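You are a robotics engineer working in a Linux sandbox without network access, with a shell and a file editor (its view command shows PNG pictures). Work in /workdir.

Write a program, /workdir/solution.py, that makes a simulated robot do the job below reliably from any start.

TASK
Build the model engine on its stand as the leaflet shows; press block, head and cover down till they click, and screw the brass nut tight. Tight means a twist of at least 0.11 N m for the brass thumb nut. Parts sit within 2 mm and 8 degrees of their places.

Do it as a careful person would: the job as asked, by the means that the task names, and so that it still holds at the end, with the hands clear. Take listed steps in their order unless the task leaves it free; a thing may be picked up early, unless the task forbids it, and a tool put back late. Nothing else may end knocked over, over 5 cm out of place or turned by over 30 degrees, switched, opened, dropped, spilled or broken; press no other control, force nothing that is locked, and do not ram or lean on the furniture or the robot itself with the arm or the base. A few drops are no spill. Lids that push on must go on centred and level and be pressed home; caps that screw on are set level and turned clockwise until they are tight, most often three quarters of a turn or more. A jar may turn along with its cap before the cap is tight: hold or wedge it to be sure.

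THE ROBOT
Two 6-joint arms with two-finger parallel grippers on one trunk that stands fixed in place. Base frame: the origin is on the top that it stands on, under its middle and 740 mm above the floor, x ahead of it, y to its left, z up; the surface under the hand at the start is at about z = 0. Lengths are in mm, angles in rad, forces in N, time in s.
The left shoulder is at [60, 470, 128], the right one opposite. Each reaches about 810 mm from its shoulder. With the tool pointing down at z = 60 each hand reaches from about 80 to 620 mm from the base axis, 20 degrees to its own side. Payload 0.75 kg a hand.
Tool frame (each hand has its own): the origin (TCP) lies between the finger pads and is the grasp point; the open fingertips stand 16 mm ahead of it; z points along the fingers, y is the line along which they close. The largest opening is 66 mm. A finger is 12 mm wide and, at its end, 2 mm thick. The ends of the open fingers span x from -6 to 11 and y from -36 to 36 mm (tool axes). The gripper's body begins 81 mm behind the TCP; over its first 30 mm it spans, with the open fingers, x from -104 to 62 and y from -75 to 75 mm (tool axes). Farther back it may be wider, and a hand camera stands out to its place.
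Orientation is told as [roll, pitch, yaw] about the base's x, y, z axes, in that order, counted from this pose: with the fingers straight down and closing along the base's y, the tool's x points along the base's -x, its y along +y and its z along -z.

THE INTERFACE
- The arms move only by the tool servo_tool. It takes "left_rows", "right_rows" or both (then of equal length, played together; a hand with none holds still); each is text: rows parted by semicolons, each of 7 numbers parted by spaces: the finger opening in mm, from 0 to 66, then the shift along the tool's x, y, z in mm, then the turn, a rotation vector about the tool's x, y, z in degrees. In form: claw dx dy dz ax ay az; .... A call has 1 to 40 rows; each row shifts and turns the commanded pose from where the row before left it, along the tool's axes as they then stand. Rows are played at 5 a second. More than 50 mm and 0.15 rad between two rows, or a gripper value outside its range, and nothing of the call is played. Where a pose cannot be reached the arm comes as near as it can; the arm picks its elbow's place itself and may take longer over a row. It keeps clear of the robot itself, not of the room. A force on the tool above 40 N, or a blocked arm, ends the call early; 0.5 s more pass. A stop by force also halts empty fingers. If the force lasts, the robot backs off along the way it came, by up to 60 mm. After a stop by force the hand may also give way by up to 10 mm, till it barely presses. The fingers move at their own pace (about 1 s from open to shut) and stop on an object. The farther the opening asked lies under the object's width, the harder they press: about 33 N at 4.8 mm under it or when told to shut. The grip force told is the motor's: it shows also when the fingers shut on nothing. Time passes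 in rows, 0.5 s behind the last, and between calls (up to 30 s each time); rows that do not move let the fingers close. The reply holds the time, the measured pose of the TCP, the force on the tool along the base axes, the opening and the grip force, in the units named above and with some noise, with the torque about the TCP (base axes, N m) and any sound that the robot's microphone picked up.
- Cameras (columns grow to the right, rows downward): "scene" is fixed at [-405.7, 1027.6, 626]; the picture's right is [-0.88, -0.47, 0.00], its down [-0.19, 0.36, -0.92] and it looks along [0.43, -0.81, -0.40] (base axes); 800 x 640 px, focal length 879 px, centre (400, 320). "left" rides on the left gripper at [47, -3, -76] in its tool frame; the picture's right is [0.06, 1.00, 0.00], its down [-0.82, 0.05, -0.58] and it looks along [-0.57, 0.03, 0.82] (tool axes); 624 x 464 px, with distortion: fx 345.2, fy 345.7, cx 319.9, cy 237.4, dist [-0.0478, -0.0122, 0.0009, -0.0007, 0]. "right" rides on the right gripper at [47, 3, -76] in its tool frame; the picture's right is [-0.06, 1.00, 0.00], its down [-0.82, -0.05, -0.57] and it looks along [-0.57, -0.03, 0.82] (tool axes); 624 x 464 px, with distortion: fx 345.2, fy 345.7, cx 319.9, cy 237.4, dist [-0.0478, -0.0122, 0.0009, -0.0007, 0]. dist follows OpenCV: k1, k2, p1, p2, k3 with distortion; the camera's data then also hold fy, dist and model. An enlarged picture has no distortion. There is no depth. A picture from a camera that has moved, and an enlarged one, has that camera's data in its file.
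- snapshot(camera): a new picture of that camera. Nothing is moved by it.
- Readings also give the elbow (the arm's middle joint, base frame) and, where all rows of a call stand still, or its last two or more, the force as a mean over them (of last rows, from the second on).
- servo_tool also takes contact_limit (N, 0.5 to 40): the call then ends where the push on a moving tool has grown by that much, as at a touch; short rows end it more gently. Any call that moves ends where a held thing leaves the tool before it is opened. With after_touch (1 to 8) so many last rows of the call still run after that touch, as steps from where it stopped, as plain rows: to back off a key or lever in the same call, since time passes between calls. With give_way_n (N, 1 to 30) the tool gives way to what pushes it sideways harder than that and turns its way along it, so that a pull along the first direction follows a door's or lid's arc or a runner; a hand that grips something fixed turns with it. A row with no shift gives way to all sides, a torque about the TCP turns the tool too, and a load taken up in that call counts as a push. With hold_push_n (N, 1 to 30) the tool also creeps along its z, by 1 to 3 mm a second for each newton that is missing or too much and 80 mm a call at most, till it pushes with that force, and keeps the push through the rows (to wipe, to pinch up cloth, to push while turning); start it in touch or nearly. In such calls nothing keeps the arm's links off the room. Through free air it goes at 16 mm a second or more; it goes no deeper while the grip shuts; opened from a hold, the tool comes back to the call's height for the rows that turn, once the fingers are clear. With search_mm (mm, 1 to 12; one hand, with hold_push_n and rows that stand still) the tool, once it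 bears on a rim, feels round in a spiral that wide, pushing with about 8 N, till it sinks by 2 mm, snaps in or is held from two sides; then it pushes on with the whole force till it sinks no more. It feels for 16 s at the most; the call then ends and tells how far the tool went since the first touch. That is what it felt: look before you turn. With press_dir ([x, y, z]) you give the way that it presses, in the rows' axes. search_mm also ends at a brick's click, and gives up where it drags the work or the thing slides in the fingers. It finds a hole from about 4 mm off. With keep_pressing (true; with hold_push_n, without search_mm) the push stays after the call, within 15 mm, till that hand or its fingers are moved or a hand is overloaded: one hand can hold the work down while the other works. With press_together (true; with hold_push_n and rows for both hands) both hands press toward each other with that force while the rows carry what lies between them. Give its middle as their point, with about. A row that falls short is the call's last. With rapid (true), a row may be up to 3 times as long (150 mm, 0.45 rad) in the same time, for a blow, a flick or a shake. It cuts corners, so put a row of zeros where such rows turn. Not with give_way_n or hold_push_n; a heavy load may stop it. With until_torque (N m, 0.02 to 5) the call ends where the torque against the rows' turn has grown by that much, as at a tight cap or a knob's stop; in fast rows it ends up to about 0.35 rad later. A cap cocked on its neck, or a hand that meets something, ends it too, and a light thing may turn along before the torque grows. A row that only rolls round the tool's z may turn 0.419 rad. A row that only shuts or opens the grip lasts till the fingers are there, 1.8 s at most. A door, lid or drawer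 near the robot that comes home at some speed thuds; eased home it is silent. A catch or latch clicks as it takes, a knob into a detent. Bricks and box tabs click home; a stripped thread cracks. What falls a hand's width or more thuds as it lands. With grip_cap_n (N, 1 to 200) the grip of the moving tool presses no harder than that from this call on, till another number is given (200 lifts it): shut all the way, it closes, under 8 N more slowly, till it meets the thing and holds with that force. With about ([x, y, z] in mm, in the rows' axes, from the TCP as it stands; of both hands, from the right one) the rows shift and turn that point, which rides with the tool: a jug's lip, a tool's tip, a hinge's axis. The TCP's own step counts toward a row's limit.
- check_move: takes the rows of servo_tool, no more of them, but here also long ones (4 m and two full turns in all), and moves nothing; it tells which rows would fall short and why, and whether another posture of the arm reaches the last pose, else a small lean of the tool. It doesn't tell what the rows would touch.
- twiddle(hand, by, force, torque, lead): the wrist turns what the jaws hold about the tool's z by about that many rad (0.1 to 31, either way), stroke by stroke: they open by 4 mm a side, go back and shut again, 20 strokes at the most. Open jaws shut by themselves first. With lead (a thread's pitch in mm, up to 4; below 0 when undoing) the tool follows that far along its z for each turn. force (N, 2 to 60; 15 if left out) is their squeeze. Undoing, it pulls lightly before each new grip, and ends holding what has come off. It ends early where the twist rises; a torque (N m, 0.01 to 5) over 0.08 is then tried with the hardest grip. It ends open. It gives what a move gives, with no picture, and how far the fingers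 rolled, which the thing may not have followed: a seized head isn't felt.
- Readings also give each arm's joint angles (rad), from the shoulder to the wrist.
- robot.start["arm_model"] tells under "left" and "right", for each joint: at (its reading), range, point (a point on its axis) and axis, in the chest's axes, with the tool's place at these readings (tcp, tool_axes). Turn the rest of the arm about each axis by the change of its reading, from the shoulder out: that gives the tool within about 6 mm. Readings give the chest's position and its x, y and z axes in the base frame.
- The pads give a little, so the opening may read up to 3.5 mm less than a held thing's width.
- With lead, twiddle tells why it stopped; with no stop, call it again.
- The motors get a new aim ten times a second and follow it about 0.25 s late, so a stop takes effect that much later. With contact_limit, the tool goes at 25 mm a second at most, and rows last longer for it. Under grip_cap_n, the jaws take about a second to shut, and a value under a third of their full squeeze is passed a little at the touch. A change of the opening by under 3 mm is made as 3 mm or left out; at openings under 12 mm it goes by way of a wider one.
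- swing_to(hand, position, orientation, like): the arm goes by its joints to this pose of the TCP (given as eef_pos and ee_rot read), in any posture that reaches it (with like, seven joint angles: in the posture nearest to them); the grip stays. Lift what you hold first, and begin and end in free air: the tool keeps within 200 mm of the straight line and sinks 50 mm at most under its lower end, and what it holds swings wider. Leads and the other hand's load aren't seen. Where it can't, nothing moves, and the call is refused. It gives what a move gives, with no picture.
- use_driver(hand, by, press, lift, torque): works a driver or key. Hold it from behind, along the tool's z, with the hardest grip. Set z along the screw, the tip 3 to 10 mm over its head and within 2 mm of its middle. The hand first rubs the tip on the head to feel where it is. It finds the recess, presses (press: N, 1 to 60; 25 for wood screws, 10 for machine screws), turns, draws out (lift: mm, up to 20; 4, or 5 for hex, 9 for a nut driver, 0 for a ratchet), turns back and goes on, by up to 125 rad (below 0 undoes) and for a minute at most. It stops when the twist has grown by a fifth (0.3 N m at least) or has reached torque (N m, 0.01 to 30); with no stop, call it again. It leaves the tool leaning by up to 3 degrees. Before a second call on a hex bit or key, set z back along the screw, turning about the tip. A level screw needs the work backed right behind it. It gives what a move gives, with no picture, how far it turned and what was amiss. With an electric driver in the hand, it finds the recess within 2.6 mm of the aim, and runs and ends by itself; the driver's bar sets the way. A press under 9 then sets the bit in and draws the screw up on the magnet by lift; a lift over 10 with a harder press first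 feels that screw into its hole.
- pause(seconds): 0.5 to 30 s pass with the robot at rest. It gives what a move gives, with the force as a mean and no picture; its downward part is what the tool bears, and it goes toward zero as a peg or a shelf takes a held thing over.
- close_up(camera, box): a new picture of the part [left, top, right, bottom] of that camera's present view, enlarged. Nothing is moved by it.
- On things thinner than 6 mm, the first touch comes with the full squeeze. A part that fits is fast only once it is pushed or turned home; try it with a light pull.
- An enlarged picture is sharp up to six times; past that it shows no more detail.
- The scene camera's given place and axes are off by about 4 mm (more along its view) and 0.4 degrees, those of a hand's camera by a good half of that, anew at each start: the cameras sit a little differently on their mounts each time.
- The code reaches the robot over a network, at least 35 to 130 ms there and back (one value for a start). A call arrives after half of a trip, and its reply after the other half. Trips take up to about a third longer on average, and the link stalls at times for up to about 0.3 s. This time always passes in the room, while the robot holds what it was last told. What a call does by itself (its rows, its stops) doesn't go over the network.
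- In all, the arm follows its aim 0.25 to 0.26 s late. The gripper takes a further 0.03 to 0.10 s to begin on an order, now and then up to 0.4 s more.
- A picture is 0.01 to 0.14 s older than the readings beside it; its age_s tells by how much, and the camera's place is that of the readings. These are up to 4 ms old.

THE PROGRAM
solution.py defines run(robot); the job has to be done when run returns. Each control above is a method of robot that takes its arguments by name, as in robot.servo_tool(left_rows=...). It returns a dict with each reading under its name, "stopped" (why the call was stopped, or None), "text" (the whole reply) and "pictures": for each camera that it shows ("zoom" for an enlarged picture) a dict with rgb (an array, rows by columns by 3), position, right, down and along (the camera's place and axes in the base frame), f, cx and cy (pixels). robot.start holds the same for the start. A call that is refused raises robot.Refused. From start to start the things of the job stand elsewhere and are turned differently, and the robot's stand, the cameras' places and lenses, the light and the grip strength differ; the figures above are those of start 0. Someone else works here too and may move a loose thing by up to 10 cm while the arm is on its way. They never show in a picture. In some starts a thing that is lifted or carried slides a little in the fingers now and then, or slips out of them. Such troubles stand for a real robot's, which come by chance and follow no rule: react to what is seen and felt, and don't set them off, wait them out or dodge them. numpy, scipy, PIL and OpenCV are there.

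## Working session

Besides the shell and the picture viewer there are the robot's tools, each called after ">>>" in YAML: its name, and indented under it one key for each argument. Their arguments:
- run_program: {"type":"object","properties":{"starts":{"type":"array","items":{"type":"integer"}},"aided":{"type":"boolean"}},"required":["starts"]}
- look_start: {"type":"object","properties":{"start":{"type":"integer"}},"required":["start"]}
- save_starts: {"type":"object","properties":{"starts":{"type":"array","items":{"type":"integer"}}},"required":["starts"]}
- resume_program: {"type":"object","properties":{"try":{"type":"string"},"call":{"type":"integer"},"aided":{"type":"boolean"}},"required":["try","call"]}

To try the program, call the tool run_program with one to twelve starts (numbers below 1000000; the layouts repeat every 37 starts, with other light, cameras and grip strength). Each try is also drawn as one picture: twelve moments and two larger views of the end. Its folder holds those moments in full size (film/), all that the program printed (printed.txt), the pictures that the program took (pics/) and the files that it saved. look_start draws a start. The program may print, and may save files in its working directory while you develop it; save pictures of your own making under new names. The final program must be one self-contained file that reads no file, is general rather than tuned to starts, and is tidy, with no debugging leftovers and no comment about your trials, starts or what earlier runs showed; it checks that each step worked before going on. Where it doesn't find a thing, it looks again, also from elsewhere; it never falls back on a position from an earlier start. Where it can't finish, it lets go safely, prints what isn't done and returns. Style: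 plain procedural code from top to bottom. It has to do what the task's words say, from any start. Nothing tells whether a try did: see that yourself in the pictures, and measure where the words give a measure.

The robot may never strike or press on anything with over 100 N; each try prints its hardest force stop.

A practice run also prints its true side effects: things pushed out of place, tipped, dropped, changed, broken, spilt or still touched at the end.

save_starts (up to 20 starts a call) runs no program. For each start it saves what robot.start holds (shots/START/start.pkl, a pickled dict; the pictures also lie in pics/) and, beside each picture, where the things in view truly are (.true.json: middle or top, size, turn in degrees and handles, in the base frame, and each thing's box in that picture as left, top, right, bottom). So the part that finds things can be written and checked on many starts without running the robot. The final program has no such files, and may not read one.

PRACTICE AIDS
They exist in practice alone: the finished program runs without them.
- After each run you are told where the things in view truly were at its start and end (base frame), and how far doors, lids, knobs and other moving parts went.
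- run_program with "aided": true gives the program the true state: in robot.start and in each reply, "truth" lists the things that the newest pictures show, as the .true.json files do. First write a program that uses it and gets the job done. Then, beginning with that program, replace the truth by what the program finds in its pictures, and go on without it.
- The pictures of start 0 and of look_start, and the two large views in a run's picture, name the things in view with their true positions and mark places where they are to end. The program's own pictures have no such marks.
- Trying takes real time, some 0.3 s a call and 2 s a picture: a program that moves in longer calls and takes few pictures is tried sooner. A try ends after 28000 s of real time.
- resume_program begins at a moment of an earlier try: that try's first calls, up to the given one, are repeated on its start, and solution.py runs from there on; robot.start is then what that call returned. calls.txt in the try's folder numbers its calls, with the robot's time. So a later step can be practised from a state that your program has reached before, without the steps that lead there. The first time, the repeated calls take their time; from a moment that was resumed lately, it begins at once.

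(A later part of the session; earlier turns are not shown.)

```bash
cd /workdir && cat src/90_job.py src/70_plan.py
```

```text
# ---------------------------------------------------------------------------------------------------------------------
# The job
# ---------------------------------------------------------------------------------------------------------------------

def height_over(thing, goal):
    """How far over the goal the part is: infinitely far, if it is not in line with it."""
    miss = centre(thing) - centre(moved(thing, goal))
    dbg('inspect', miss, 'tilt %.3f' % angle(thing.T[:3, 2], goal[:3, 2]))
    return miss[2] if norm(miss[:2]) < 3 and angle(thing.T[:3, 2], goal[:3, 2]) < 0.14 else np.inf


def inspect(arms, thing):
    """Looks how the part sits, and tells how far over its seat it is."""
    arm = min(arms, key=lambda one: norm(tool_pose(one)[:3, 3] - centre(thing)))
    views = look_round(arm, thing)
    goal, middle = on_engine(arm.things, thing.seat), SHAPES[thing.kind].middle
    feet = apply(goal, FITS[thing.kind].feet)
    tilt = np.cross(feet[-1] - feet[0], Z) / (norm(feet[-1] - feet[0]) ** 2 + 1)
    heights = {pair for h in range(0, FITS[thing.kind].entry + 1, 5) for pair in [(h, h), (0, h), (h, 0)][:2 * len(feet) - 1]}
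    guesses = [nudge(goal, np.r_[Z * (a + b) / 2, tilt * (b - a)]) for a, b in heights]
    found = refit(thing, guesses, middle, spread((0.8, 0.8, 2), 1 / SHAPES[thing.kind].radius), views, arm.things)
    thing.T = found.T
    return height_over(thing, goal) if found.share > 0.35 else np.inf


def drive_home(arms, thing):
    """Checks a part that has been put on the engine, and presses it home as need be. The nut need only sit on its thread."""
    height = inspect(arms, thing)
    if height == np.inf:
        height = inspect(arms, thing)
    if thing.kind in BOXES:
        home = height < 5.5 and (press(arms, thing) or height < 0.6)
    else:
        if 1.4 < height < np.inf and thing.kind in TOPS:
            press(arms, thing)
            height = inspect(arms, thing)
        home = height <= (8 if thing.kind == "nut" else 1.4)
    if not home:
        thing.seat = None
        raise Setback(f"the {thing.kind} is not home")
    thing.T, thing.landmark = on_engine(arms[0].things, thing.seat), True


def bring(arms, kind, seat):
    """Puts the handiest part of this kind on the seat, or does what brings that one move nearer."""
    things = arms[0].things
    goal = on_engine(things, seat)
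    if not loose(things, kind):
        search(arms)
    choice = [one for one in loose(things, kind) if centre(one)[2] > 65] or loose(things, kind)
    if not choice:
        raise Setback(f"no loose {kind} is to be seen")
    thing = choice[0] if len(choice) == 1 else min(choice, key=lambda one: plan(arms, one, goal).cost)
    examine(arms, thing)
    if any(one.astray for one in things):
        return
    if abs(height_over(thing, goal)) <= 1.4:
        thing.seat = seat
        return
    if kind == "block" and abs(thing.T[2, 1]) > 0.8:
        return set_aside(hook_block(arms, thing))
    way = plan(arms, thing, goal)
    if way.cost > 12:
        way = plan(arms, thing, goal, clear_places(thing, things, FITS[kind].rests, 12))
    dbg('PLAN', kind, '%.1f' % way.cost, way.arm.hand, way.width, way.take[:3, 2], way.rest is None or way.rest[:3, 2:].T.ravel())
    if way.cost > 80:
        raise Setback(f"the fingers cannot get at the {kind}")
    pick(thing, way)
    if way.rest is not None:
        return put(way.arm, way.rest)
    try:
        put(way.arm, shift(0, 0, FITS[kind].drop) @ goal, FITS[kind].entry - FITS[kind].drop, fussy=True)
    except Setback:
        clear_hands(arms)
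        look_round(way.arm, engine(things)[-1])  # The engine may have been pushed about.
        raise
    thing.seat = seat


def clear_hands(arms):
    for arm in arms:
        if arm.held:
            set_aside(arm)
        elif arm.claw < 66:
            let_go(arm)


def fit_part(arms, kind, seat):
    """Does what is next for one step of the leaflet, and tells whether that step is done."""
    things = arms[0].things
    for stray in [thing for thing in things if thing.astray]:
        things[:] = others(things, stray)
        search(arms, centre(stray))
    thing = seated(things, kind, seat)
    if not thing:
        bring(arms, kind, seat)
    elif not thing.landmark:
        drive_home(arms, thing)
    return bool(thing)


def tighten(arms):
    """Screws the nut on, and tells whether it is tight and all the way down."""
    nut = next(part for part in engine(arms[0].things) if part.kind == "nut")
    tight = screw(arms, nut)
    clear_hands(arms)
    return tight and not 2 < inspect(arms, nut) < np.inf


def withdraw(arms):
    for arm in arms:
        park(arm)
    return True


def persist(tries, work, arms, *details):
    """Goes at a piece of work with empty hands till it tells that it is done, so many times at most."""
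    for _ in range(tries):
        try:
            clear_hands(arms)
            if work(arms, *details):
                return True
        except (Setback, arms[0].robot.Refused) as setback:
            print("Setback:", setback)
            dbg('SETBACK', setback)
    return False


def assemble(arms):
    """Works through the leaflet's steps in their order, and tells whether all are done."""
    return all(persist(14, fit_part, arms, *step) for step in STEPS)


def check_boots(arms):
    """The boots sit loosely, so each is looked at once more, and put back if it has been shaken out."""
    for part in engine(arms[0].things):
        if part.kind == "boot":
            part.landmark = False
            persist(1, fit_part, arms, part.kind, part.seat)
    assemble(arms)


def run(robot):
    arms = set_up(robot)
    if not persist(4, get_bearings, arms):
        print("Nothing is built: the mat with the kit is not to be seen.")
        return
    tight = False
    if assemble(arms):
        tight = persist(4, tighten, arms)
        check_boots(arms)
    persist(3, withdraw, arms)
    missing = [kind for kind, seat in STEPS if not seated(engine(arms[0].things), kind, seat)]
    print("Not fitted: " + ", ".join(missing) if missing else "All parts are fitted.")
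    print("The nut is tight." if tight else "The nut is not tight.")
# ---------------------------------------------------------------------------------------------------------------------
# Choosing a grip that suits both where a part lies and where it is to go
# ---------------------------------------------------------------------------------------------------------------------

FLAT, ALONG = np.eye(4), turn(Y * np.pi / 2)


def grips(spot, width, leans, cost=0.0, headings=(0,)):
    """Tool poses with the pads at a spot of the part, leaning from its axis by any angle between the two (degrees).

    What is thin may also be taken with the very tips.
    """
    angles = np.radians(np.linspace(*leans, 1 + round((leans[1] - leans[0]) / 11)))
    turns = [leaning(heading, lean) for heading in headings for lean in np.unique([angles, -angles])]
    return [Record(tool=pose(R, spot - R @ (PAD + Z * back)), width=width, cost=cost + back / 2)
            for R in turns for back in ((0, 2.5) if width < 20 else (0,))]


def box_grips(places, height):
    return [grip for x in places for grip in grips((x, 0, height), 54, (0, 44), abs(x) / 20, (0, np.pi))]


def shaft_grips(width, balance, places):
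    return [grip for z in places for grip in grips((0, 0, z), width, (57, 123), abs(z - balance) / 10)]


GRIPS = dict(
    crank=shaft_grips(27, -12, (-34.5, -21.5, -6.5, 6.5, 21.5)),
    block=box_grips((-35, 0, 35), 52),
    piston=grips((0, 0, 17), 23, (0, 77)) + grips((0, 0, 11), 23, (90, 170)) + grips((0, 0, -17), 10, (90, 180), 2),
    head=box_grips((-33, 33), 14),
    cam=grips((0, 0, 0), 10, (90, 90), -2) + grips((0, 0, 28), 10, (90, 90), -2) + shaft_grips(11, 14, (-14, 14, 42)),
    cover=box_grips((-35, 0, 35), 17),
    boot=grips((0, 0, 6), 14, (0, 77)) + grips((0, 0, 3), 14, (90, 170)) + grips((0, 0, -9.5), 8, (90, 180), 3),
    cleaner=grips((0, 0, 1.5), 50, (0, 110)),
    nut=grips((0, 0, 2.5), 26, (0, 99)) + grips((0, 0, -0.5), 26, (110, 176)))

# squeeze: the hardest grip (N) that a part is given; shafts are brittle, and the air cleaner is paper.
# entry: how high over its seat it first meets the engine. drop: how high over its seat it is let go.
# feet: its points that have to find their places. rests: how it may be set down on the mat.
PINS = [(-61, -19, 0), (61, -19, 0)]
FITS = dict(
    crank=Record(squeeze=12, entry=14, drop=0, feet=[(0, 0, -61), (0, 0, 61)], rests=[ALONG]),
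    block=Record(squeeze=200, entry=10, drop=0, feet=PINS, rests=[FLAT]),
    piston=Record(squeeze=20, entry=23, drop=17, feet=[(0, 0, 1)], rests=[ALONG]),
    head=Record(squeeze=200, entry=10, drop=0, feet=PINS, rests=[FLAT]),
    cam=Record(squeeze=12, entry=12, drop=0, feet=[(0, 0, -55), (0, 0, 55)], rests=[ALONG]),
    cover=Record(squeeze=200, entry=16, drop=0, feet=PINS, rests=[FLAT]),
    boot=Record(squeeze=14, entry=11, drop=0, feet=[(0, 0, -12)], rests=[ALONG]),
    cleaner=Record(squeeze=6, entry=28, drop=1, feet=[(0, 0, -7)], rests=[FLAT]),
    nut=Record(squeeze=6, entry=15, drop=11, feet=[(0, 0, -6)], rests=[FLAT, ALONG]))


def spins(kind, T):
    """The poses that come to the same thing for this part. For a round one, the first has its y axis level."""
    if kind in BOXES:
        return T[None]
    level = pose(rot(Z * np.arctan2(T[1, 2], T[0, 2])) @ rot(Y * angle(T[:3, 2], Z)), T[:3, 3])
    return level @ turn(np.arange(32)[:, None] * np.pi / 16 * Z)


def strain(arm, tools, width, things):
    """How hard it is to work at each tool pose and to get away from it: for the joints, and for want of room."""
    poses = tools.reshape(-1, 4, 4)
    costs = np.full(len(poses), np.inf)
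    index = np.flatnonzero(poses[:, 2, 2] < -0.25)
    if len(index):
        T = poses[index]
        q = posture(arm, np.stack([T, T @ shift(0, 0, -15), T @ shift(0, 0, -40), shift(0, 0, 50) @ T]))
        slack = np.where(np.ptp(q, axis=0).max(-1) < 0.7, leeway(arm, q).min(0), -1)
        able = slack > 0
        if able.any():
            room = np.array([hand_gaps(arm, stage[able], min(width, 66), things) for stage in q]).min((0, 1))
            costs[index[able]] = (0.1 / (slack[able] + 0.03) + 2 * (1 + T[able, 2, 2])
                                  + 2 * np.exp(-room / 6) + 8 * np.exp(np.minimum(-room, 50)))
    return costs.reshape(tools.shape[:-2])


def efforts(arms, kind, T, spare, things):
    """For each arm and grip: the least strain of holding the part at this pose, and the tool's pose for it."""
    widths = np.array([grip.width for grip in GRIPS[kind]])
    tools = spins(kind, T) @ np.array([[grip.tool] for grip in GRIPS[kind]])
    costs = np.zeros((len(arms), *tools.shape[:2]))
    for (table, arm), width in itertools.product(zip(costs, arms), set(widths)):
        table[widths == width] = strain(arm, tools[widths == width], width + 2 * spare, things)
    return costs.min(2), tools[np.arange(len(tools)), costs.argmin(2)]


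def clear_places(thing, things, rests, count):
    """Poses, turned every which way, in which the part could be set down on a free patch of the mat nearby."""
    form, places = SHAPES[thing.kind], []
    standing = [one for one in others(things, thing) if one.kind != "room"]
    for k in range(count):
        T = turn(Z * 2.4 * k) @ rests[k % len(rests)]
        skin = apply(T, form.skin[:, :3])
        spots = DICE.uniform(-MAT + 15 - skin.min(0)[:2], MAT - 15 - skin.max(0)[:2], (400, 2))
        poses = pose(p=np.c_[spots, np.full(400, -skin[:, 2].min())]) @ T
        room = part_gaps(thing.kind, poses, standing, 120).min(0)
        best = np.argmax(room - norm(spots - DICE.normal(thing.T[:2, 3], 15 * k), axis=1) / 25)
        if room[best] > 3:
            places.append(poses[best])
    return places


def plan(arms, thing, goal, rests=()):
    """The best way to take the part to the goal, or else to one of the rests, from where it can be taken on."""
    kind, things, spares = thing.kind, others(arms[0].things, thing), (6, 3.5)
    takes, tools = zip(*[efforts(arms, kind, thing.T, spare, things) for spare in spares])
    takes = np.array(takes) + [grip.cost for grip in GRIPS[kind]] + 8 / np.reshape(spares, (2, 1, 1))
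    puts = [np.inf + takes[0] if goal is None else efforts(arms, kind, shift(0, 0, FITS[kind].drop) @ goal, 2, things)[0]]
    for rest in rests:
        between = efforts(arms, kind, rest, 6, things)[0]
        puts.append(between + 4 + min((between + puts[0]).min(), 25))
    costs = np.array(puts)[:, None] + takes
    option, spare, side, k = np.unravel_index(costs.argmin(), costs.shape)
    width = GRIPS[kind][k].width
    return Record(cost=costs.min(), arm=arms[side], take=tools[spare][side, k], width=width,
                  opening=width + 2 * spares[spare], rest=[None, *rests][option])
```

```bash
cd /workdir && cat lg.sh && ./lg.sh 060_start39 655 690 | cut -c1-220; ./lg.sh 060_start39 455 490 | cut -c1-200
```

```text
#!/bin/bash
# lg.sh run from to : dbg lines by call number, good locates hidden, settle misses joined
python - "$@" <<'P'
import sys,re,glob
f=sorted(glob.glob(f'/workdir/runs/*{sys.argv[1]}/dbg.txt'))[-1]; a=int(sys.argv[2]) if len(sys.argv)>2 else 0; b=int(sys.argv[3]) if len(sys.argv)>3 else 1e9
out=''
for l in open(f):
    m=re.match(r'\[(\d+) ',l)
    if m and not a<=int(m[1])<=b: continue
    if re.search(r'locate \w+ True',l) and len(sys.argv)<5: continue
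    if '  miss' in l: out=out.rstrip('\n')+' ~'+l.split()[-1]+'\n'; continue
    out+=re.sub(r' +',' ',l)[:230].rstrip()+'\n'
print(out)
P
[656 1077] press 10 [ 2.75 -71.1 165.89] [1.3, -12.1, 14.2]
[657 1078] press 17 [ 2.36 -71.01 165.61] [0.2, -1.7, 14.8]
[658 1080] press 23 [ 2.35 -71.31 164.79] snap [-0.8, -1.4, 19.0]
[661 1085] === STEP cam
[668 1104] examine cam [ 0.68 0.6 335.61 0. ] [204.72 -61.81 15.21] [-0.12 0.52 0.3 ]
[668 1104] inspect [ 204.87 -3.87 -141.76] tilt 0.008
[668 1104] PLAN cam 1.8 right 10 [ 0. 0. -1.] True
[671 1114] refit cam 1 0.49 121 [ 0.83 -2.53 -20.22 3140.46 2.26 39.15]
[674 1126] SETBACK the right arm was stopped: stopped in row 4 (right hand): the force on the tool passed its limit at 48 N (the readings are from after the stop); the commanded pose is now the measured one
[674 1126] spare 2.75
[684 1150] examine cam [ 0.71 0.51 300.26 0. ] [203.76 -61.41 15.65] [-1.54 2.92 0.61]
[684 1150] inspect [ 203.9 -3.45 -141.33] tilt 0.009
[684 1150] PLAN cam 1.7 right 10 [ 0. 0. -1.] True
[687 1162] refit cam 1 0.49 119 [ 0.01 -0.19 -0.11 -0.63 -4.83 -3.11] ~1.38 ~0.95

[455 775] spare 5.75
[466 791] engine 0.58 797 [-0.3 0.11 -5.87]
[466 791] refit piston 2 0.50 45 [ -1.9 0.62 -15.32 48. 26.9 1121.96]
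[466 791] inspect [-1.56 0.88 3.37] tilt 0.071
[466 791] touch right 1.5883640075194676 [ 0. 0. -1.] ~1.23 ~0.82
[474 810] press 10 [ 12.92 -68.87 138.84] [0.3, -0.2, 15.3]
[484 824] engine 0.53 748 [-0.27 0.19 -8.12]
[484 824] refit piston 2 0.34 30 [ 2.22 -1.54 -0.1 -52.47 -72.06 -2.25]
[484 824] SETBACK the piston is not home
[490 831] examine piston [ 0.38 0.62 33.6 1. ] [ 13.73 -72.68 100.01] [-0.64 -0.04 -3.25]
[490 831] inspect [ 0. -0.76 0.02] tilt 0.025
```

```bash
cd /workdir && cat src/50_see.py src/75_look.py
```

```text
# ---------------------------------------------------------------------------------------------------------------------
# Looking: colours, and finding the hand's true pose from the mat
# ---------------------------------------------------------------------------------------------------------------------

MAT_COLOUR = np.array([66, 96, 78])
FINGER_EDGES = [((6.53, -0.47, 14.77), (-1.59, -0.43, 14.31)), ((8.5, 2.22, 14.94), (19.32, 17.37, -24.1)),
                ((-1.39, -0.25, 12.69), (-17.6, 3.78, -37.67))]


def mount_camera(arm):
    """Finds how the camera sits on the hand, from the open fingers in its picture."""
    view = arm.eye = make_view(arm.robot.snapshot(camera=arm.hand)["pictures"][arm.hand])
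    told = inv(read_pose(arm.reply, arm.hand)) @ view.T
    marks = np.vstack([line(*(np.array(ends) + Y * 33) * (1, s, 1), step=2)[0][1] for ends in FINGER_EDGES for s in SIDES])
    fits = [fit(lambda T: [(moved(view, T), marks)], told @ shift(*guess), spread(1.4, 0.003), -1)
            for guess in itertools.product((-3, 0, 3), (-3, 0, 3), (-4, 0, 4))]
    view.T = max(fits, key=lambda found: found.support - norm(offset(told, found.T)) ** 2 / 40).T


def moved(record, T):
    return Record(**{**vars(record), "T": T})


def mask_fingers(view, width):
    """Clears view.free where the fingers show. The view is posed in the tool's frame."""
    free = np.ones(view.rgb.shape[:2], np.uint8)
    for s in SIDES:
        corners = np.vstack([finger_corners(width, back) for back in range(0, 81, 10)]) * (1, s, 1)
        outline = cv2.convexHull(project(view, corners).astype(np.int32))
        cv2.fillConvexPoly(free, outline, 0)
        cv2.polylines(free, [outline], True, 0, int(view.focal[0] / 60))
    view.free = free.astype(np.float32)
    return view


def hues(rgb):
    """Each pixel's log ratios of red and of blue to green, and its brightness."""
    logs = np.log(rgb + 2)
    return logs[..., 0] - logs[..., 1], logs[..., 2] - logs[..., 1], rgb.max(-1)


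def colour_view(view):
    """Tells each pixel's paint, and where the bare mat shows."""
    red, blue, light = hues(cv2.GaussianBlur(view.rgb, (0, 0), 0.7))
    pale = (abs(red - 0.025) < 0.115) & (abs(blue + 0.03) < 0.13)
    rules = [(PLAIN, view.free < 1),
             (BLUE, (blue > 0.12) & (red < -0.1) & (light > 25)),
             (RED, (red > 0.8) & (blue > -0.3) & (light > 25)),
             (DARK, (light < 25) | (pale & (light < 65))),
             (GREY, pale),
             (GREEN, (abs(red + 0.37) < 0.16) & (abs(blue + 0.2) < 0.14)),
             (WOOD, (abs(red - 0.17) < 0.09) & (abs(blue + 0.34) < 0.14) & (light > 80)),
             (ORANGE, (red > 0.45) & (blue < -0.3)),
             (YELLOW, (blue < -1.2 - 4 * np.maximum(red - 0.2, 0))),
             (BRASS, (blue < -0.56) & (red > -0.05)),
             (BROWN, (red > 0.14) & (light > 35))]
    view.paints = np.select([where for _, where in rules], [paint for paint, _ in rules], PLAIN).astype(np.uint8)
    view.depth = np.full(view.free.shape, 1500, np.float32)
    brush = np.ones((3 + 2 * int(view.focal[0] / 300),) * 2)
    view.mat = cv2.erode(cv2.morphologyEx(np.float32(view.paints == GREEN), cv2.MORPH_CLOSE, brush), np.ones((3, 3)))


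def picture(arm, target=None, radius=None):
    """A view from the hand's camera, enlarged round the target if one is given, with the colours evened out."""
    T = tool_pose(arm) @ arm.eye.T
    if target is None:
        view = make_view(arm.robot.snapshot(camera=arm.hand)["pictures"][arm.hand])
    else:
        size = np.array(arm.eye.rgb.shape[1::-1])
        half = size * np.clip(radius * arm.eye.focal[0] / norm(target - T[:3, 3]) / size[1], 0.1, 0.48)
        middle = np.clip(project(moved(arm.eye, T), target), half, size - half)
        corners = [int(number) for number in (*middle - half, *middle + half)]
        view = make_view(arm.robot.close_up(camera=arm.hand, box=corners)["pictures"]["zoom"])
    view = moved(mask_fingers(moved(view, arm.eye.T), arm.width), T)
    view.screens = body(arm.other)
    red, blue, light = hues(view.rgb)
    green = (abs(red + 0.38) < 0.16) & (abs(blue + 0.22) < 0.2) & (light > 40) & (view.free > 0)
    if target is None and green.mean() > 0.05:
        arm.gain = MAT_COLOUR / np.median(view.rgb[green], axis=0)
    view.rgb = view.rgb * np.float32(arm.gain)
    colour_view(view)
    return view


def outline_fit(view, doubt):
    """A first, rough pose of the camera, at which the green pixels lie on the mat and the wooden ones off it."""
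    green, wood = (cv2.morphologyEx((view.paints == paint) * view.free, cv2.MORPH_OPEN, np.ones((3, 3)))
                   for paint in (GREEN, WOOD))
    if green.mean() < 0.02:
        return view.T, doubt
    cv2.fillConvexPoly(wood, cv2.convexHull(cv2.findNonZero(green)), 0)
    pixels = DICE.permutation(cv2.findNonZero(green + wood)[:, 0])[:15000]
    sides = (green - wood)[pixels[:, 1], pixels[:, 0]]
    rays, root = sight(view, pixels) @ view.T[:3, :3], np.linalg.cholesky(doubt)

    def outside(motion):
        T = nudge(view.T, root @ motion)
        ways = rays @ T[:3, :3].T
        return (abs(T[:2, 3] + ways[:, :2] * T[2, 3] / np.maximum(-ways[:, 2:], 0.05)) - MAT).max(1)

    motion = np.zeros(6)
    for scale in 30, 4:
        motion = least_squares(lambda m: np.r_[np.arctan(np.maximum(sides * outside(m) + 1, 0) / scale), 2 * m], motion,
                               ftol=1e-4, max_nfev=40).x
    rim = abs(outside(motion)) < 5
    J = np.array([outside(motion + 1e-5 * way) - outside(motion) for way in np.eye(6)])[:, rim] / 1e-5
    return nudge(view.T, root @ motion), root @ inv(np.eye(6) + J @ J.T / max(rim.sum(), 1) / 0.7 ** 2) @ root.T


def locate(arm, *views):
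    """Finds the tool's true pose from the mat and the engine in the views, and learns the arm's errors from it."""
    kept = np.ones(len(arm.error))
    kept[DRIFT] = 0.96 * np.exp(-norm(arm.q - arm.last_seen) / 1.5)
    arm.error, arm.last_seen = arm.error * kept, arm.q
    arm.doubt = arm.doubt * np.outer(kept, kept) + ERROR_DOUBT * (1 - kept ** 2)
    here = tool_pose(arm)
    H = offset(here, tool_pose(arm, error=arm.error + 1e-5 * np.eye(len(kept)))).T / 1e-5
    doubt = H @ arm.doubt @ H.T
    fixed = [thing for thing in arm.things if thing.landmark]
    loose = others(arm.things, *fixed)

    def observe(T):
        return [(moved(view, T), marks_in(moved(view, T), fixed, loose)) for view in views]

    T = here @ arm.eye.T
    lever = np.eye(6)
    lever[:3, 3:] = np.cross(T[:3, 3] - here[:3, 3], np.eye(3))
    H, doubt = lever @ H, lever @ doubt @ lever.T
    lost = np.trace(doubt[3:, 3:]) > 0.012 ** 2
    start, window = outline_fit(moved(views[0], T), doubt) if lost else (T, doubt)
    for widening, starts in (1, 160 if lost else 24), (6, 200):
        found = fit(observe, start, widening * window, -1, starts)
        surprise = offset(T, found.T)
        good = found.support > 30 and found.share > 0.47 and surprise @ inv(doubt + spread(0.7, 0.003)) @ surprise < 60
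        if good:
            break
    if good and lost:
        cells = [shift(*MAT / (16, 7.5) * cell, 0) @ found.T for cell in itertools.product((-1, 0, 1), repeat=2)]
        second, found = sorted((fit(observe, cell, doubt / 100, -1, 0) for cell in cells), key=lambda one: one.support)[-2:]
        good = found.support > second.support + 12
    dbg('locate', arm.hand, good, '%.2f %d' % (found.share, found.support), lost, offset(here, found.T @ inv(arm.eye.T)) * MR, '%.1f' % np.sqrt(surprise @ inv(doubt) @ surprise), widening)
    if good:
        gain = arm.doubt @ H.T @ inv(doubt)
        for _ in range(4):
            arm.error = arm.error + gain @ offset(tool_pose(arm) @ arm.eye.T, found.T)
        arm.doubt = arm.doubt - gain @ (doubt - found.doubt) @ gain.T + ERROR_DOUBT * (surprise[3:] @ surprise[3:])
    for view in views:
        view.T = tool_pose(arm) @ arm.eye.T
    if arm.held:
        arm.held.T = tool_pose(arm) @ arm.hold
    return good


def leaning(heading, tilt):
    """The tool's orientation, fingers down but for the tilt and closing level."""
    return rot(np.multiply.outer(heading, Z)) @ rot(np.multiply.outer(tilt, Y)) @ DOWN


def outlooks(arm, targets, reach, lowest, tilts=(-0.5, 1.0)):
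    """Postures, drawn at random, from which the camera sees a target from that far."""
    R = leaning(DICE.uniform(-np.pi, np.pi, len(targets)), DICE.uniform(*tilts, len(targets)))
    T = pose(R, targets - R @ arm.eye.T[:3, 3] - R @ [-0.33, 0, 0.94] * reach)
    q = posture(arm, T)
    q = q[(leeway(arm, q) > 0.05) & (T[:, 2, 3] > lowest)]
    return q[clearance(arm, q) > 25]


def rows_to(arm, q):
    return np.maximum(strides(forward(arm, np.stack([arm.q + 0 * q, q])))[0], abs(q - arm.q).max(-1) / 0.13)


def survey(arms, spots, count, reach):
    """Takes so many views, each from where it adds most to what the others show of the spots."""
    views, seen = [], []
    for arm in np.repeat(arms, count // len(arms)):
        q = outlooks(arm, spots[DICE.integers(len(spots), size=1500)], reach, 0.7 * reach)[:400]
        if not len(q):
            continue
        eyes = tool_pose(arm, q) @ arm.eye.T
        rays = spots - eyes[:, None, :3, 3]
        blank = moved(mask_fingers(arm.eye, arm.claw), np.eye(4))
        worth = sample(blank.free, project(blank, apply(inv(eyes), spots))) * np.minimum(reach / norm(rays, axis=-1), 1) ** 2
        for shown, ways in seen:
            worth *= 1 - shown * (0.6 + 0.4 * np.exp(-(angle(unit(rays), ways) / 0.3) ** 2))
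        travel(arm, q[np.argmax(worth.sum(1) / (40 + rows_to(arm, q)))])
        view = picture(arm)
        if locate(arm, view):
            views.append(view)
            rays = spots - view.T[:3, 3]
            shown = sample(view.free, project(view, spots)) * ~hidden(spots, view.T[:3, 3], arm.things)
            seen.append((shown * np.minimum(1.1 * reach / norm(rays, axis=1), 1) ** 2, unit(rays)))
    return views


# ---------------------------------------------------------------------------------------------------------------------
# Keeping track of where everything is. A landmark is a thing whose pose is settled; a seat, a pose on the sump.
# ---------------------------------------------------------------------------------------------------------------------

STEPS = [("crank", ALONG), ("block", FLAT), *[("piston", shift(x, 0, 42)) for x in BORES], ("head", shift(0, 0, 66)),
         *[("cam", shift(0, y, 99) @ ALONG) for y in (14, -14)], ("cover", shift(0, 0, 90)),
         *[("boot", shift(x, 0, 120.4)) for x in BORES], ("cleaner", shift(0, 58, 103)), ("nut", shift(0, 58, 116.5))]
NEARBY = np.array([(-490, -330), (490, 270)])
IN_REACH = np.array([(-720, -330), (720, 370)])


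def make_thing(kind, T, landmark=False, seat=None):
    return Record(kind=kind, T=T, landmark=landmark, seat=seat, astray=False, turned=0.0)


def centre(thing):
    return point(thing.T, SHAPES[thing.kind].middle)


def loose(things, kind=None):
    return [thing for thing in things if thing.kind in HEARTS and thing.seat is None and kind in (None, thing.kind)]


def engine(things):
    """The stand and the parts that are home on it."""
    return [thing for thing in things if thing.landmark and thing.seat is not None]


def on_engine(things, seat):
    return engine(things)[0].T @ seat


def seated(things, kind, seat):
    """The part that has been put on this seat, if there is one."""
    return next((thing for thing in things if thing.kind == kind and np.array_equal(thing.seat, seat)), None)


def track_engine(things, views):
    """Finds anew where the engine stands, for it may slide on the mat."""
    parts = engine(things)

    def observe(T):
        shown = [moved(part, T @ part.seat) for part in parts]
        return [(view, marks_in(view, shown, others(things, *parts))) for view in views]

    for reach in 2, 12:
        found = fit(observe, parts[0].T, spread((reach, reach, 0.01), (1e-5, 1e-5, reach / 150)))
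        dbg('engine %.2f %d' % (found.share, found.support), offset(SUMP, found.T)[[0, 1, 5]] * [1, 1, 1000])
        if found.share > 0.45 and found.support > 50:
            for part in parts:
                part.T = found.T @ part.seat
            return


def note_strays(things, views):
    """Marks the loose parts that the views do not show where they were."""
    for thing in loose(things):
        if likeness(thing.kind, thing.T[None], views)[0][0] < -0.15:
            clear = [without(view, others(things, thing)) for view in views]
            thing.astray = likeness(thing.kind, thing.T[None], clear)[0][0] < -0.15
            dbg('stray?', thing.kind, thing.T[:3, 3], thing.astray)


def take_stock(things, views, low, high):
    """Strikes out the strays, and finds the missing parts between the two corners."""
    note_strays(things, views)
    things[:] = [thing for thing in things if not thing.astray]
    views = [without(view, things) for view in views]
    atop = apply(on_engine(things, FLAT), DICE.uniform((-75, -35, 0), (75, 85, 135), (8000, 3)))
    places = np.vstack([DICE.uniform((*low, -6), (*high, 55), (150000, 3)), atop])
    room = gaps(places[:, None], np.zeros(1), things, 60.0).min(0)
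    places = places[(room > 2) & (room < 56)]
    for kind in HEARTS if views else ():
        wanted, untried = sum(step[0] == kind for step in STEPS), places
        for _ in range(wanted + 2):
            if sum(thing.kind == kind for thing in things) < wanted:
                found = find(kind, views, things, sightings(kind, views, things, untried))
                dbg('stock', kind, found.T[:3, 3], np.array([found.worth, found.match, found.share]))
                if found.share > 0.3 and found.worth > (0.05 if found.share > 0.5 else 0.1):
                    things.append(make_thing(kind, found.T))
                    views = [without(view, things[-1:]) for view in views]
                elif kind == "piston":
                    untried = untried[norm(untried - found.T[:3, 3], axis=1) > 20]


def floor_spots(things, low, high):
    spots = DICE.uniform((*low, 5), (*high, 5), (400, 3))
    return spots[~hidden(spots, np.array([0, -60, 500]), [one for one in things if one.kind not in HEARTS])]


def search(arms, near=None):
    """Looks for the parts anew: round one place, or all over the table."""
    things = arms[0].things
    if near is None:
        spots = np.vstack([floor_spots(things, *IN_REACH), floor_spots(things, -MAT - 40, MAT + 40)[:200]])
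        take_stock(things, survey(arms, spots, 20, 320), *IN_REACH)
    else:
        corners = np.clip(near[:2] + [[-150], [150]], *IN_REACH)
        lookers = arms if abs(near[0]) < 110 else [arms[int(near[0] > 0)]]
        take_stock(things, survey(lookers, floor_spots(things, *corners), 6, 300), *corners)


def set_up(robot):
    """Gives the two arms. They share one list of things, in which the fixed ones stand at a guess."""
    things = [make_thing("robot", ROUGH_BASE), make_thing("leaflet", shift(0, 175, TABLE)), make_thing("room", FLAT),
              make_thing("mat", FLAT, True), make_thing("plinth", SUMP, True, FLAT), make_thing("sump", SUMP, True, FLAT)]
    arms = [make_arm(robot, hand, things) for hand in ("left", "right")]
    for arm, other in zip(arms, arms[::-1]):
        arm.other = other
        mount_camera(arm)
    return arms


def get_bearings(arms):
    """Finds the mat, the leaflet, the stand and the parts. Tells whether the mat was to be seen."""
    trunk, leaflet, *_ = things = arms[0].things
    inner = floor_spots(things, -MAT - 40, MAT + 40)
    views = survey(arms, inner, 4, 400)
    trunk.T = shift(*np.mean([arm.error[:3] for arm in arms], 0)) @ ROUGH_BASE
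    views += survey(arms[::-1], np.vstack([inner, floor_spots(things, *NEARBY)]), 10, 340)
    if len(views) < 6:
        return False
    find_leaflet(leaflet, views)
    track_engine(things, views)
    take_stock(things, views, *NEARBY)
    return True


def mat_in_view(arm, q):
    """How well the camera would see the mat from each posture, 1 at best."""
    eyes = tool_pose(arm, q) @ arm.eye.T
    rays = sight(moved(arm.eye, np.eye(4)), np.mgrid[30:624:80, 20:150:60].T) @ np.swapaxes(eyes[:, :3, :3], 1, 2)
    ground = eyes[:, None, :2, 3] + rays[..., :2] * eyes[:, None, 2:3, 3] / np.maximum(-rays[..., 2:], 0.01)
    return np.minimum(2 * (abs(ground) < MAT).all(-1).mean(1), 1)


def prospects(arm, q, thing, screens):
    """How good a look at the part each posture gives, and the way from the part to the camera."""
    skin = apply(thing.T, SHAPES[thing.kind].skin[:30, :3])
    eyes = (tool_pose(arm, q) @ arm.eye.T)[:, :3, 3]
    shown = np.array([1 - hidden(skin, eye, screens).mean() for eye in eyes])
    return 2 * shown / (shown.max() + 0.01) + mat_in_view(arm, q) - rows_to(arm, q) / 60, unit(eyes - centre(thing))


def look_at(arm, thing):
    """A wide and an enlarged view of the part from where the hand is, once the hand's true pose is known."""
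    wide = picture(arm)
    located = locate(arm, wide)
    close = picture(arm, centre(thing), 1.15 * SHAPES[thing.kind].radius + 10)
    return Record(located=located, wide=wide, close=without(close, others(arm.things, thing)))


def look_round(arm, thing):
    """Enlarged views of the part from two sides. The wide ones serve to check on all the rest."""
    looks = []
    for _ in range(2):
        q = outlooks(arm, np.tile(centre(thing), (600, 1)), 190 + SHAPES[thing.kind].radius, 90)[:60]
        if not len(q):
            raise Setback(f"the {arm.hand} camera cannot get at the {thing.kind}")
        worth, ways = prospects(arm, q, thing, others(arm.things, thing))
        worth += sum(np.minimum(angle(ways, unit(look.wide.T[:3, 3] - centre(thing))), 0.9) for look in looks)
        if thing.kind == "cover" and not looks:
            worth += 3 * np.minimum(abs(ways @ thing.T[:3, 0]), 0.65)  # Only its ends tell which way round it is.
        travel(arm, q[np.argmax(worth + np.minimum(angle(ways, Z), 0.7))])
        looks.append(look_at(arm, thing))
    wide = [look.wide for look in looks if look.located]
    note_strays(others(arm.things, thing), wide)
    if thing.seat is not None:
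        track_engine(arm.things, wide)
    return [look.close for look in looks]


def examine(arms, thing):
    """Finds a loose part anew, from close by."""
    thing.astray, things = True, others(arms[0].things, thing)
    views = look_round(arms[int(centre(thing)[0] > 0)], thing)
    places = DICE.normal(point(thing.T, Z * HEARTS[thing.kind][1]), 12, (4000, 3))
    found = find(thing.kind, views, things, [thing.T, *sightings(thing.kind, views, things, places)])
    dbg('examine', thing.kind, np.array([found.match, found.share, found.support, found.T[2, 2]]), found.T[:3, 3], offset(thing.T, found.T)[:3])
    show('ex', views, moved(thing, found.T))
    if found.match < (0.05 if found.support > 200 else 0.15) or found.share < max(0.33, 0.55 - found.match / 2):
        raise Setback(f"the {thing.kind} is not where it was")
    thing.T, thing.astray = found.T, False
    if thing.kind in ("block", "cover"):
        thing.T = right_way_round(thing, dowel_signs if thing.kind == "block" else notch_signs, views, things)


def refit(thing, guesses, pivot, doubt, views, things):
    """Fits the part to the edges in the views from each guess at its pose, turning it about the pivot (its own frame)."""
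    heart, screens = shift(*pivot), others(things, thing)

    def observe(T):
        return [(view, marks_in(view, [moved(thing, T @ inv(heart))], screens)) for view in views]

    for _ in range(2 if thing.kind == "cam" else 1):  # A camshaft may have rolled, and its lobes with it.
        found = max((fit(observe, T @ heart, doubt, starts=48) for T in guesses), key=lambda one: one.support * one.share)
        found.T = found.T @ inv(heart)
        guesses = lookalikes(thing.kind, found.T)
    dbg('refit', thing.kind, len(views), '%.2f %d' % (found.share, found.support), offset(thing.T @ heart, found.T @ heart) * MR)
    show('fit', views, moved(thing, found.T))
    return found
```

```bash
cd /workdir && cat src/60_find.py
```

```text
# ---------------------------------------------------------------------------------------------------------------------
# Finding parts
# ---------------------------------------------------------------------------------------------------------------------

# How much a pixel's colour (columns, PLAIN to DARK) speaks for a paint (rows, PLAIN to STEEL).
LIKES = np.array([[0, 0, 0, 0, 0, 0, 0, 0, 0, 0, 0]] * 4 + [
    [0, -4, -4, -4, 4, -4, -4, -4, -1, -2, 2],
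    [0, -4, -4, 1, -4, 4, 2, -4, -4, 0, 1],
    [0, -4, -3, 2, -4, 2, 4, -4, 0, 0, 0],
    [0, -4, -3, -1, -4, -4, -4, 4, 3, -2, -2],
    [0, -3, -2, 0, -4, -4, 0, 3, 4, 0, 0],
    [0, -4, -3, -1, -4, -4, -2, -2, -1, 4, 2],
    [0, -3, -4, 0, -4, -4, -4, -4, -2, 2, 4],
    [0, -3, -3, -1, -2, -2, -2, -2, -1, 4, 3]]) / 4

# For each part: its main paint, and the middle of its main body.
HEARTS = dict(block=(BLUE, 33), cover=(RED, 14), head=(GREY, 12), crank=(DARK, 0), cleaner=(GREY, 0), cam=(BRASS, 72),
              piston=(GREY, 12), nut=(BRASS, 2), boot=(YELLOW, 5))
# The colours of the things that are plain enough for other parts to be made out against them.
BACKDROPS = dict(mat=[], plinth=[BROWN, RED, ORANGE], block=[BLUE], cover=[BROWN, RED, ORANGE])
BEARINGS = unit(DICE.normal(size=(400, 3)))


def showing(form):
    """For each bearing: the area that each skin point shows, and whether its halo point lies beside the outline."""
    if not hasattr(form, "shows"):
        P, normals, areas = form.skin[:500, :3], form.skin[:500, 3:6], form.skin[:500, 6]
        form.halo = P + normals * (3 + form.radius / 12)
        form.shows = np.maximum(BEARINGS @ normals.T, 0) * areas * [
            pierce(form.solids, P + 0.3 * normals, P + 500 * way, -0.2).min(0) == 1 for way in BEARINGS]
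        form.beside = np.array([pierce(form.solids, form.halo - 500 * way, form.halo + 500 * way, 2).min(0) == 1
                                for way in BEARINGS])
    return form


def paints_at(view, P):
    """The colours seen at these points; PLAIN where they are out of sight."""
    x, y = np.moveaxis(np.rint(project(view, P)).astype(int), -1, 0)
    height, width = view.paints.shape
    index = (y * width + x) * ((x >= 0) & (x < width) & (y >= 0) & (y < height))
    return view.paints.ravel()[index] * (index > 0) * ((P - view.T[:3, 3]) @ view.T[:3, 2] < view.depth.ravel()[index])


def without(view, things):
    """The view with the things' depth noted. Backdrops count as bare mat in it, and the other things are blanked."""
    height, width = view.paints.shape
    eye, rays = view.T[:3, 3], 1500 * sight(view, np.mgrid[1:width:3, 1:height:3].T)
    view, things = moved(view, view.T), [thing for thing in [*things, *view.screens] if thing.kind != "room"]
    depths = []
    for thing in things:
        share = open_share(eye + rays, eye, [thing], 0 if thing.kind == "mat" else 2)
        depth = np.where(share < 1, share * (rays @ view.T[:3, 2]), np.inf).reshape(-1, (width + 1) // 3)
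        depths.append(cv2.resize(np.float32(depth), (width, height), interpolation=cv2.INTER_NEAREST))
        view.depth = np.minimum(view.depth, depths[-1] + 2)
    for thing, depth in zip(things, depths):
        own = np.isin(view.paints, BACKDROPS.get(thing.kind, range(BROWN, STEEL))) & (depth < view.depth + 8)
        view.paints = np.where(own, GREEN if thing.kind in BACKDROPS else PLAIN, view.paints)
    return view


def likeness(kind, poses, views, count=500):
    """How well each pose accounts for the colours in the views, 1 at best; and how much of the part shows at all."""
    form = showing(SHAPES[kind])
    P, halo = apply(poses, form.skin[:count, :3]), apply(poses, form.halo[:count])
    normals, paints = form.skin[:count, 3:6], form.skin[:count, 7].astype(int)
    liked, shown = np.zeros((2, len(poses)))
    for view in views:
        way = unit(view.T[:3, 3] - poses[:, :3, 3])
        sharpness = np.minimum(1.2 * view.focal[0] / norm(view.T[:3, 3] - poses[:, :3, 3], axis=1), 1.5) ** 3
        bearing = np.einsum("ni,nij->nj", way, poses[:, :3, :3])
        nearest = np.argmax(bearing @ BEARINGS.T, 1)
        mirrors_ground = (paints == STEEL) & (2 * (bearing @ normals.T) * (poses[:, 2, :3] @ normals.T) < way[:, 2:])
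        areas = form.shows[nearest, :count] * np.where(mirrors_ground, 0.1, 1) * sharpness[:, None]
        beside = form.beside[nearest, :count]
        seen, around = np.zeros((2, *areas.shape), int)
        seen[areas > 0], around[beside] = paints_at(view, P[areas > 0]), paints_at(view, halo[beside])
        spill = np.sum(LIKES[HEARTS[kind][0], around] > 0.4, 1) / (beside.sum(1) + 1)
        liked += np.sum(areas * LIKES[paints, seen], 1) - 0.7 * spill * np.sum(areas * (seen > 0), 1)
        shown += np.sum(areas * (seen > 0), 1)
    buried = P[..., 2] + 2 < np.where((abs(P[..., 0]) < MAT[0]) & (abs(P[..., 1]) < MAT[1]), 0, TABLE)
    return liked / (shown + form.shows[:, :count].sum(1).mean()) - buried.mean(1), shown


def part_gaps(kind, poses, things, count=300):
    """For each thing and each pose, the gap between it and the part."""
    skin = apply(poses, SHAPES[kind].skin[:count, :3])
    return gaps(skin, np.zeros(skin.shape[1]), things)


BOXES = ("block", "head", "cover")


def restings(kind, places):
    """Poses, drawn at random, in which the part might rest with its heart near one of the places."""
    count = len(places)
    R = rot(DICE.normal(0, 0.1, (count, 3))) @ rot(DICE.uniform(0, 2 * np.pi, (count, 1)) * Z)
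    rolls = DICE.choice([1] if kind in ("crank", "cam") else [0, 0, 0, 0.5, 1, 1, 2, 3], (count, 1))
    return pose(R @ rot(rolls * np.pi / 2 * X), places) @ shift(0, 0, -HEARTS[kind][1])


def lookalikes(kind, T):
    """The pose, and those that might be taken for it."""
    heart = shift(0, 0, HEARTS[kind][1])
    if kind in BOXES:
        turns = [turn(Z * np.pi * j) @ turn(X * np.pi * k / 2) for j in (0, 1) for k in range(0, 4, 2 - (kind == "block"))]
    elif kind == "cam":
        turns = [turn(Z * np.pi * k / 5) for k in range(10)]
    elif kind == "cleaner":
        turns = [turn(X * np.pi * (T[2, 2] < 0))]
    else:
        turns = [np.eye(4), turn(X * np.pi)]
    poses = T @ heart @ np.array(turns) @ inv(heart)
    if kind == "crank":
        poses = np.vstack([poses @ shift(0, 0, along) for along in (0, -4.5, 4.5, -14, 14)])
    if kind in ("piston", "boot"):
        axes = np.array([Z, -Z, *[rot(Z * k * np.pi / 7) @ unit(X + k % 2 * Z) for k in range(14)]])
        poses = np.vstack([poses[:1], pose(swing(Z, axes), point(T, heart[:3, 3])) @ inv(heart)])
    return poses


def colour_fit(kind, T, views, doubt, rounds):
    heart = shift(0, 0, HEARTS[kind][1])
    return climb(lambda at: likeness(kind, at @ inv(heart), views, 160)[0], T @ heart, doubt, rounds, 54) @ inv(heart)


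def refine(kind, poses, views, things):
    """Improves the poses by their colours and the better ones by their edges, and gives the best."""
    radius = SHAPES[kind].radius
    doubt = spread(1.5 + radius / 30, min(0.3, 6 / radius))
    views = sorted(views, key=lambda view: -likeness(kind, poses, [view], 60)[1].sum() * view.focal[0]
                   / norm(view.T[:3, 3] - poses[0, :3, 3]))[:5]
    poses = np.array([*poses, *[colour_fit(kind, T, views, doubt, 4) for T in poses]])
    matches = likeness(kind, poses, views)[0]
    results = [fit_thing(kind, T, views, doubt / 2, things, 32) for T in poses[matches >= matches.max() - 0.15]]
    for found in results:
        found.match = max(likeness(kind, found.T[None], views)[0][0], 0)
        afloat = max(part_gaps(kind, found.T[None], things).min(), 0)
        found.worth = found.match * found.share / (1 + (afloat / 6) ** 2)
    return max(results, key=lambda found: found.worth * found.support)


def votes(views, places, paint):
    seen = np.array([paints_at(view, places) for view in views])
    return LIKES[paint, seen].sum(0) / (np.sum(seen > 0, 0) + 1)


def sightings(kind, views, things, places):
    """Poses near any of the places at which the colours suggest a part of this kind."""
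    paint, heart, radius = HEARTS[kind][0], Z * HEARTS[kind][1], SHAPES[kind].radius
    places = places[votes(views, places, paint) > 0.4]
    circle = rot(np.arange(12)[:, None] * np.pi / 6 * Z) @ X * (radius + 8)
    places = places[votes(views, places[:, None] + circle, paint).clip(0).mean(1) < 0.25]
    if not len(places):
        return []
    _, cell, crowd = np.unique(places[:, :2] // 20, axis=0, return_inverse=True, return_counts=True)
    odds = votes(views, places, paint) ** 3 / (crowd[cell] + 3)
    poses = restings(kind, DICE.normal(DICE.choice(places, 8000, p=odds / odds.sum()), 2 + 3 * (kind == "piston")))
    poses = poses[np.argsort(-likeness(kind, poses, views, 50)[0])[:600]]
    solid = [thing for thing in things if thing.kind != "mat"]
    scores = likeness(kind, poses, views, 200)[0] * (part_gaps(kind, poses, solid, 40).min(0) > -8)
    seeds = []
    while len(seeds) < 6 and scores.max() > 0.05:
        T = poses[scores.argmax()]
        scores[norm(point(poses, heart) - point(T, heart), axis=1) < min(radius, 25)] = 0
        seeds.append(colour_fit(kind, T, views, spread(3 if kind == "cam" else radius / 7, min(0.3, 10 / radius)), 7))
    return seeds


def find(kind, views, things, seeds):
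    """The likeliest pose of the part that any of the seeds leads to."""
    if not seeds:
        return Record(T=np.eye(4), worth=0.0, match=0.0, share=0.0, support=0.0)
    scores = likeness(kind, np.array(seeds), views)[0]
    best = max((refine(kind, T[None], views, things) for T in np.array(seeds)[scores >= scores.max() - 0.2]),
               key=lambda found: found.worth)
    for _ in range(3):
        before, best = best, refine(kind, lookalikes(kind, best.T), views, things)
        if best.worth < 1.15 * before.worth:
            break
    return best


def notch_signs(view, T, things):
    """How much the view speaks for a pose of the cover: its notches are less red than the wall between them."""
    eye, P = view.T[:3, 3], apply(T, [(66, s * y, z) for y in (14, 4) for s in SIDES for z in (6, 9, 12)])
    pixels, facing = project(view, P), unit(eye - P[0]) @ T[:3, 0]
    notch, wall = (sample(view.rgb, pixels) @ (1, -1, 0)).reshape(2, -1).mean(1)
    if facing > 0.2 and wall > 5 and sample(view.free, pixels).all() and not hidden(P, eye, things).any():
        return facing * np.clip(0.7 - notch / wall, -0.3, 0.3)
    return 0.0


def dowel_signs(view, T, things):
    """How much the view speaks for a pose of the block: its dowels and its brass plugs are not blue."""
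    eye, P = view.T[:3, 3], apply(T, [*[(s * 61, -19, 69) for s in SIDES], *[(x, -27.6, 44.6) for x in BORES]])
    pixels, facing = project(view, P), np.sum(unit(eye - P) @ T[:3, :3] * [Z, Z, -Y, -Y, -Y, -Y], 1)
    red, _, blue = sample(view.rgb, pixels).T
    shown = (facing > 0.25) * sample(view.free, pixels) * ~hidden(P, eye, things)
    return shown @ np.clip(0.3 - (blue - red) / (blue + red + 1), -0.15, 0.15) / 4


def right_way_round(thing, signs, views, things):
    """The part's pose, turned about if the signs speak for that."""
    poses = thing.T @ turn(np.pi * Z * [[0], [1]])
    odds = [sum(signs(view, T, things) for view in views) for T in poses]
    dbg('way round', np.array(odds))
    if np.ptp(odds) < 0.03:
        raise Setback(f"it is not clear which way round the {thing.kind} lies")
    return poses[np.argmax(odds)]


def find_leaflet(leaflet, views):
    guesses = [shift(x, 0, 0) @ leaflet.T for x in range(-75, 76, 15)]
    fits = [fit_thing("leaflet", T, views, spread((7, 6, 0.3), (0.002, 0.002, 0.025))) for T in guesses]
    leaflet.T = max(fits, key=lambda found: found.support * found.share).T
```

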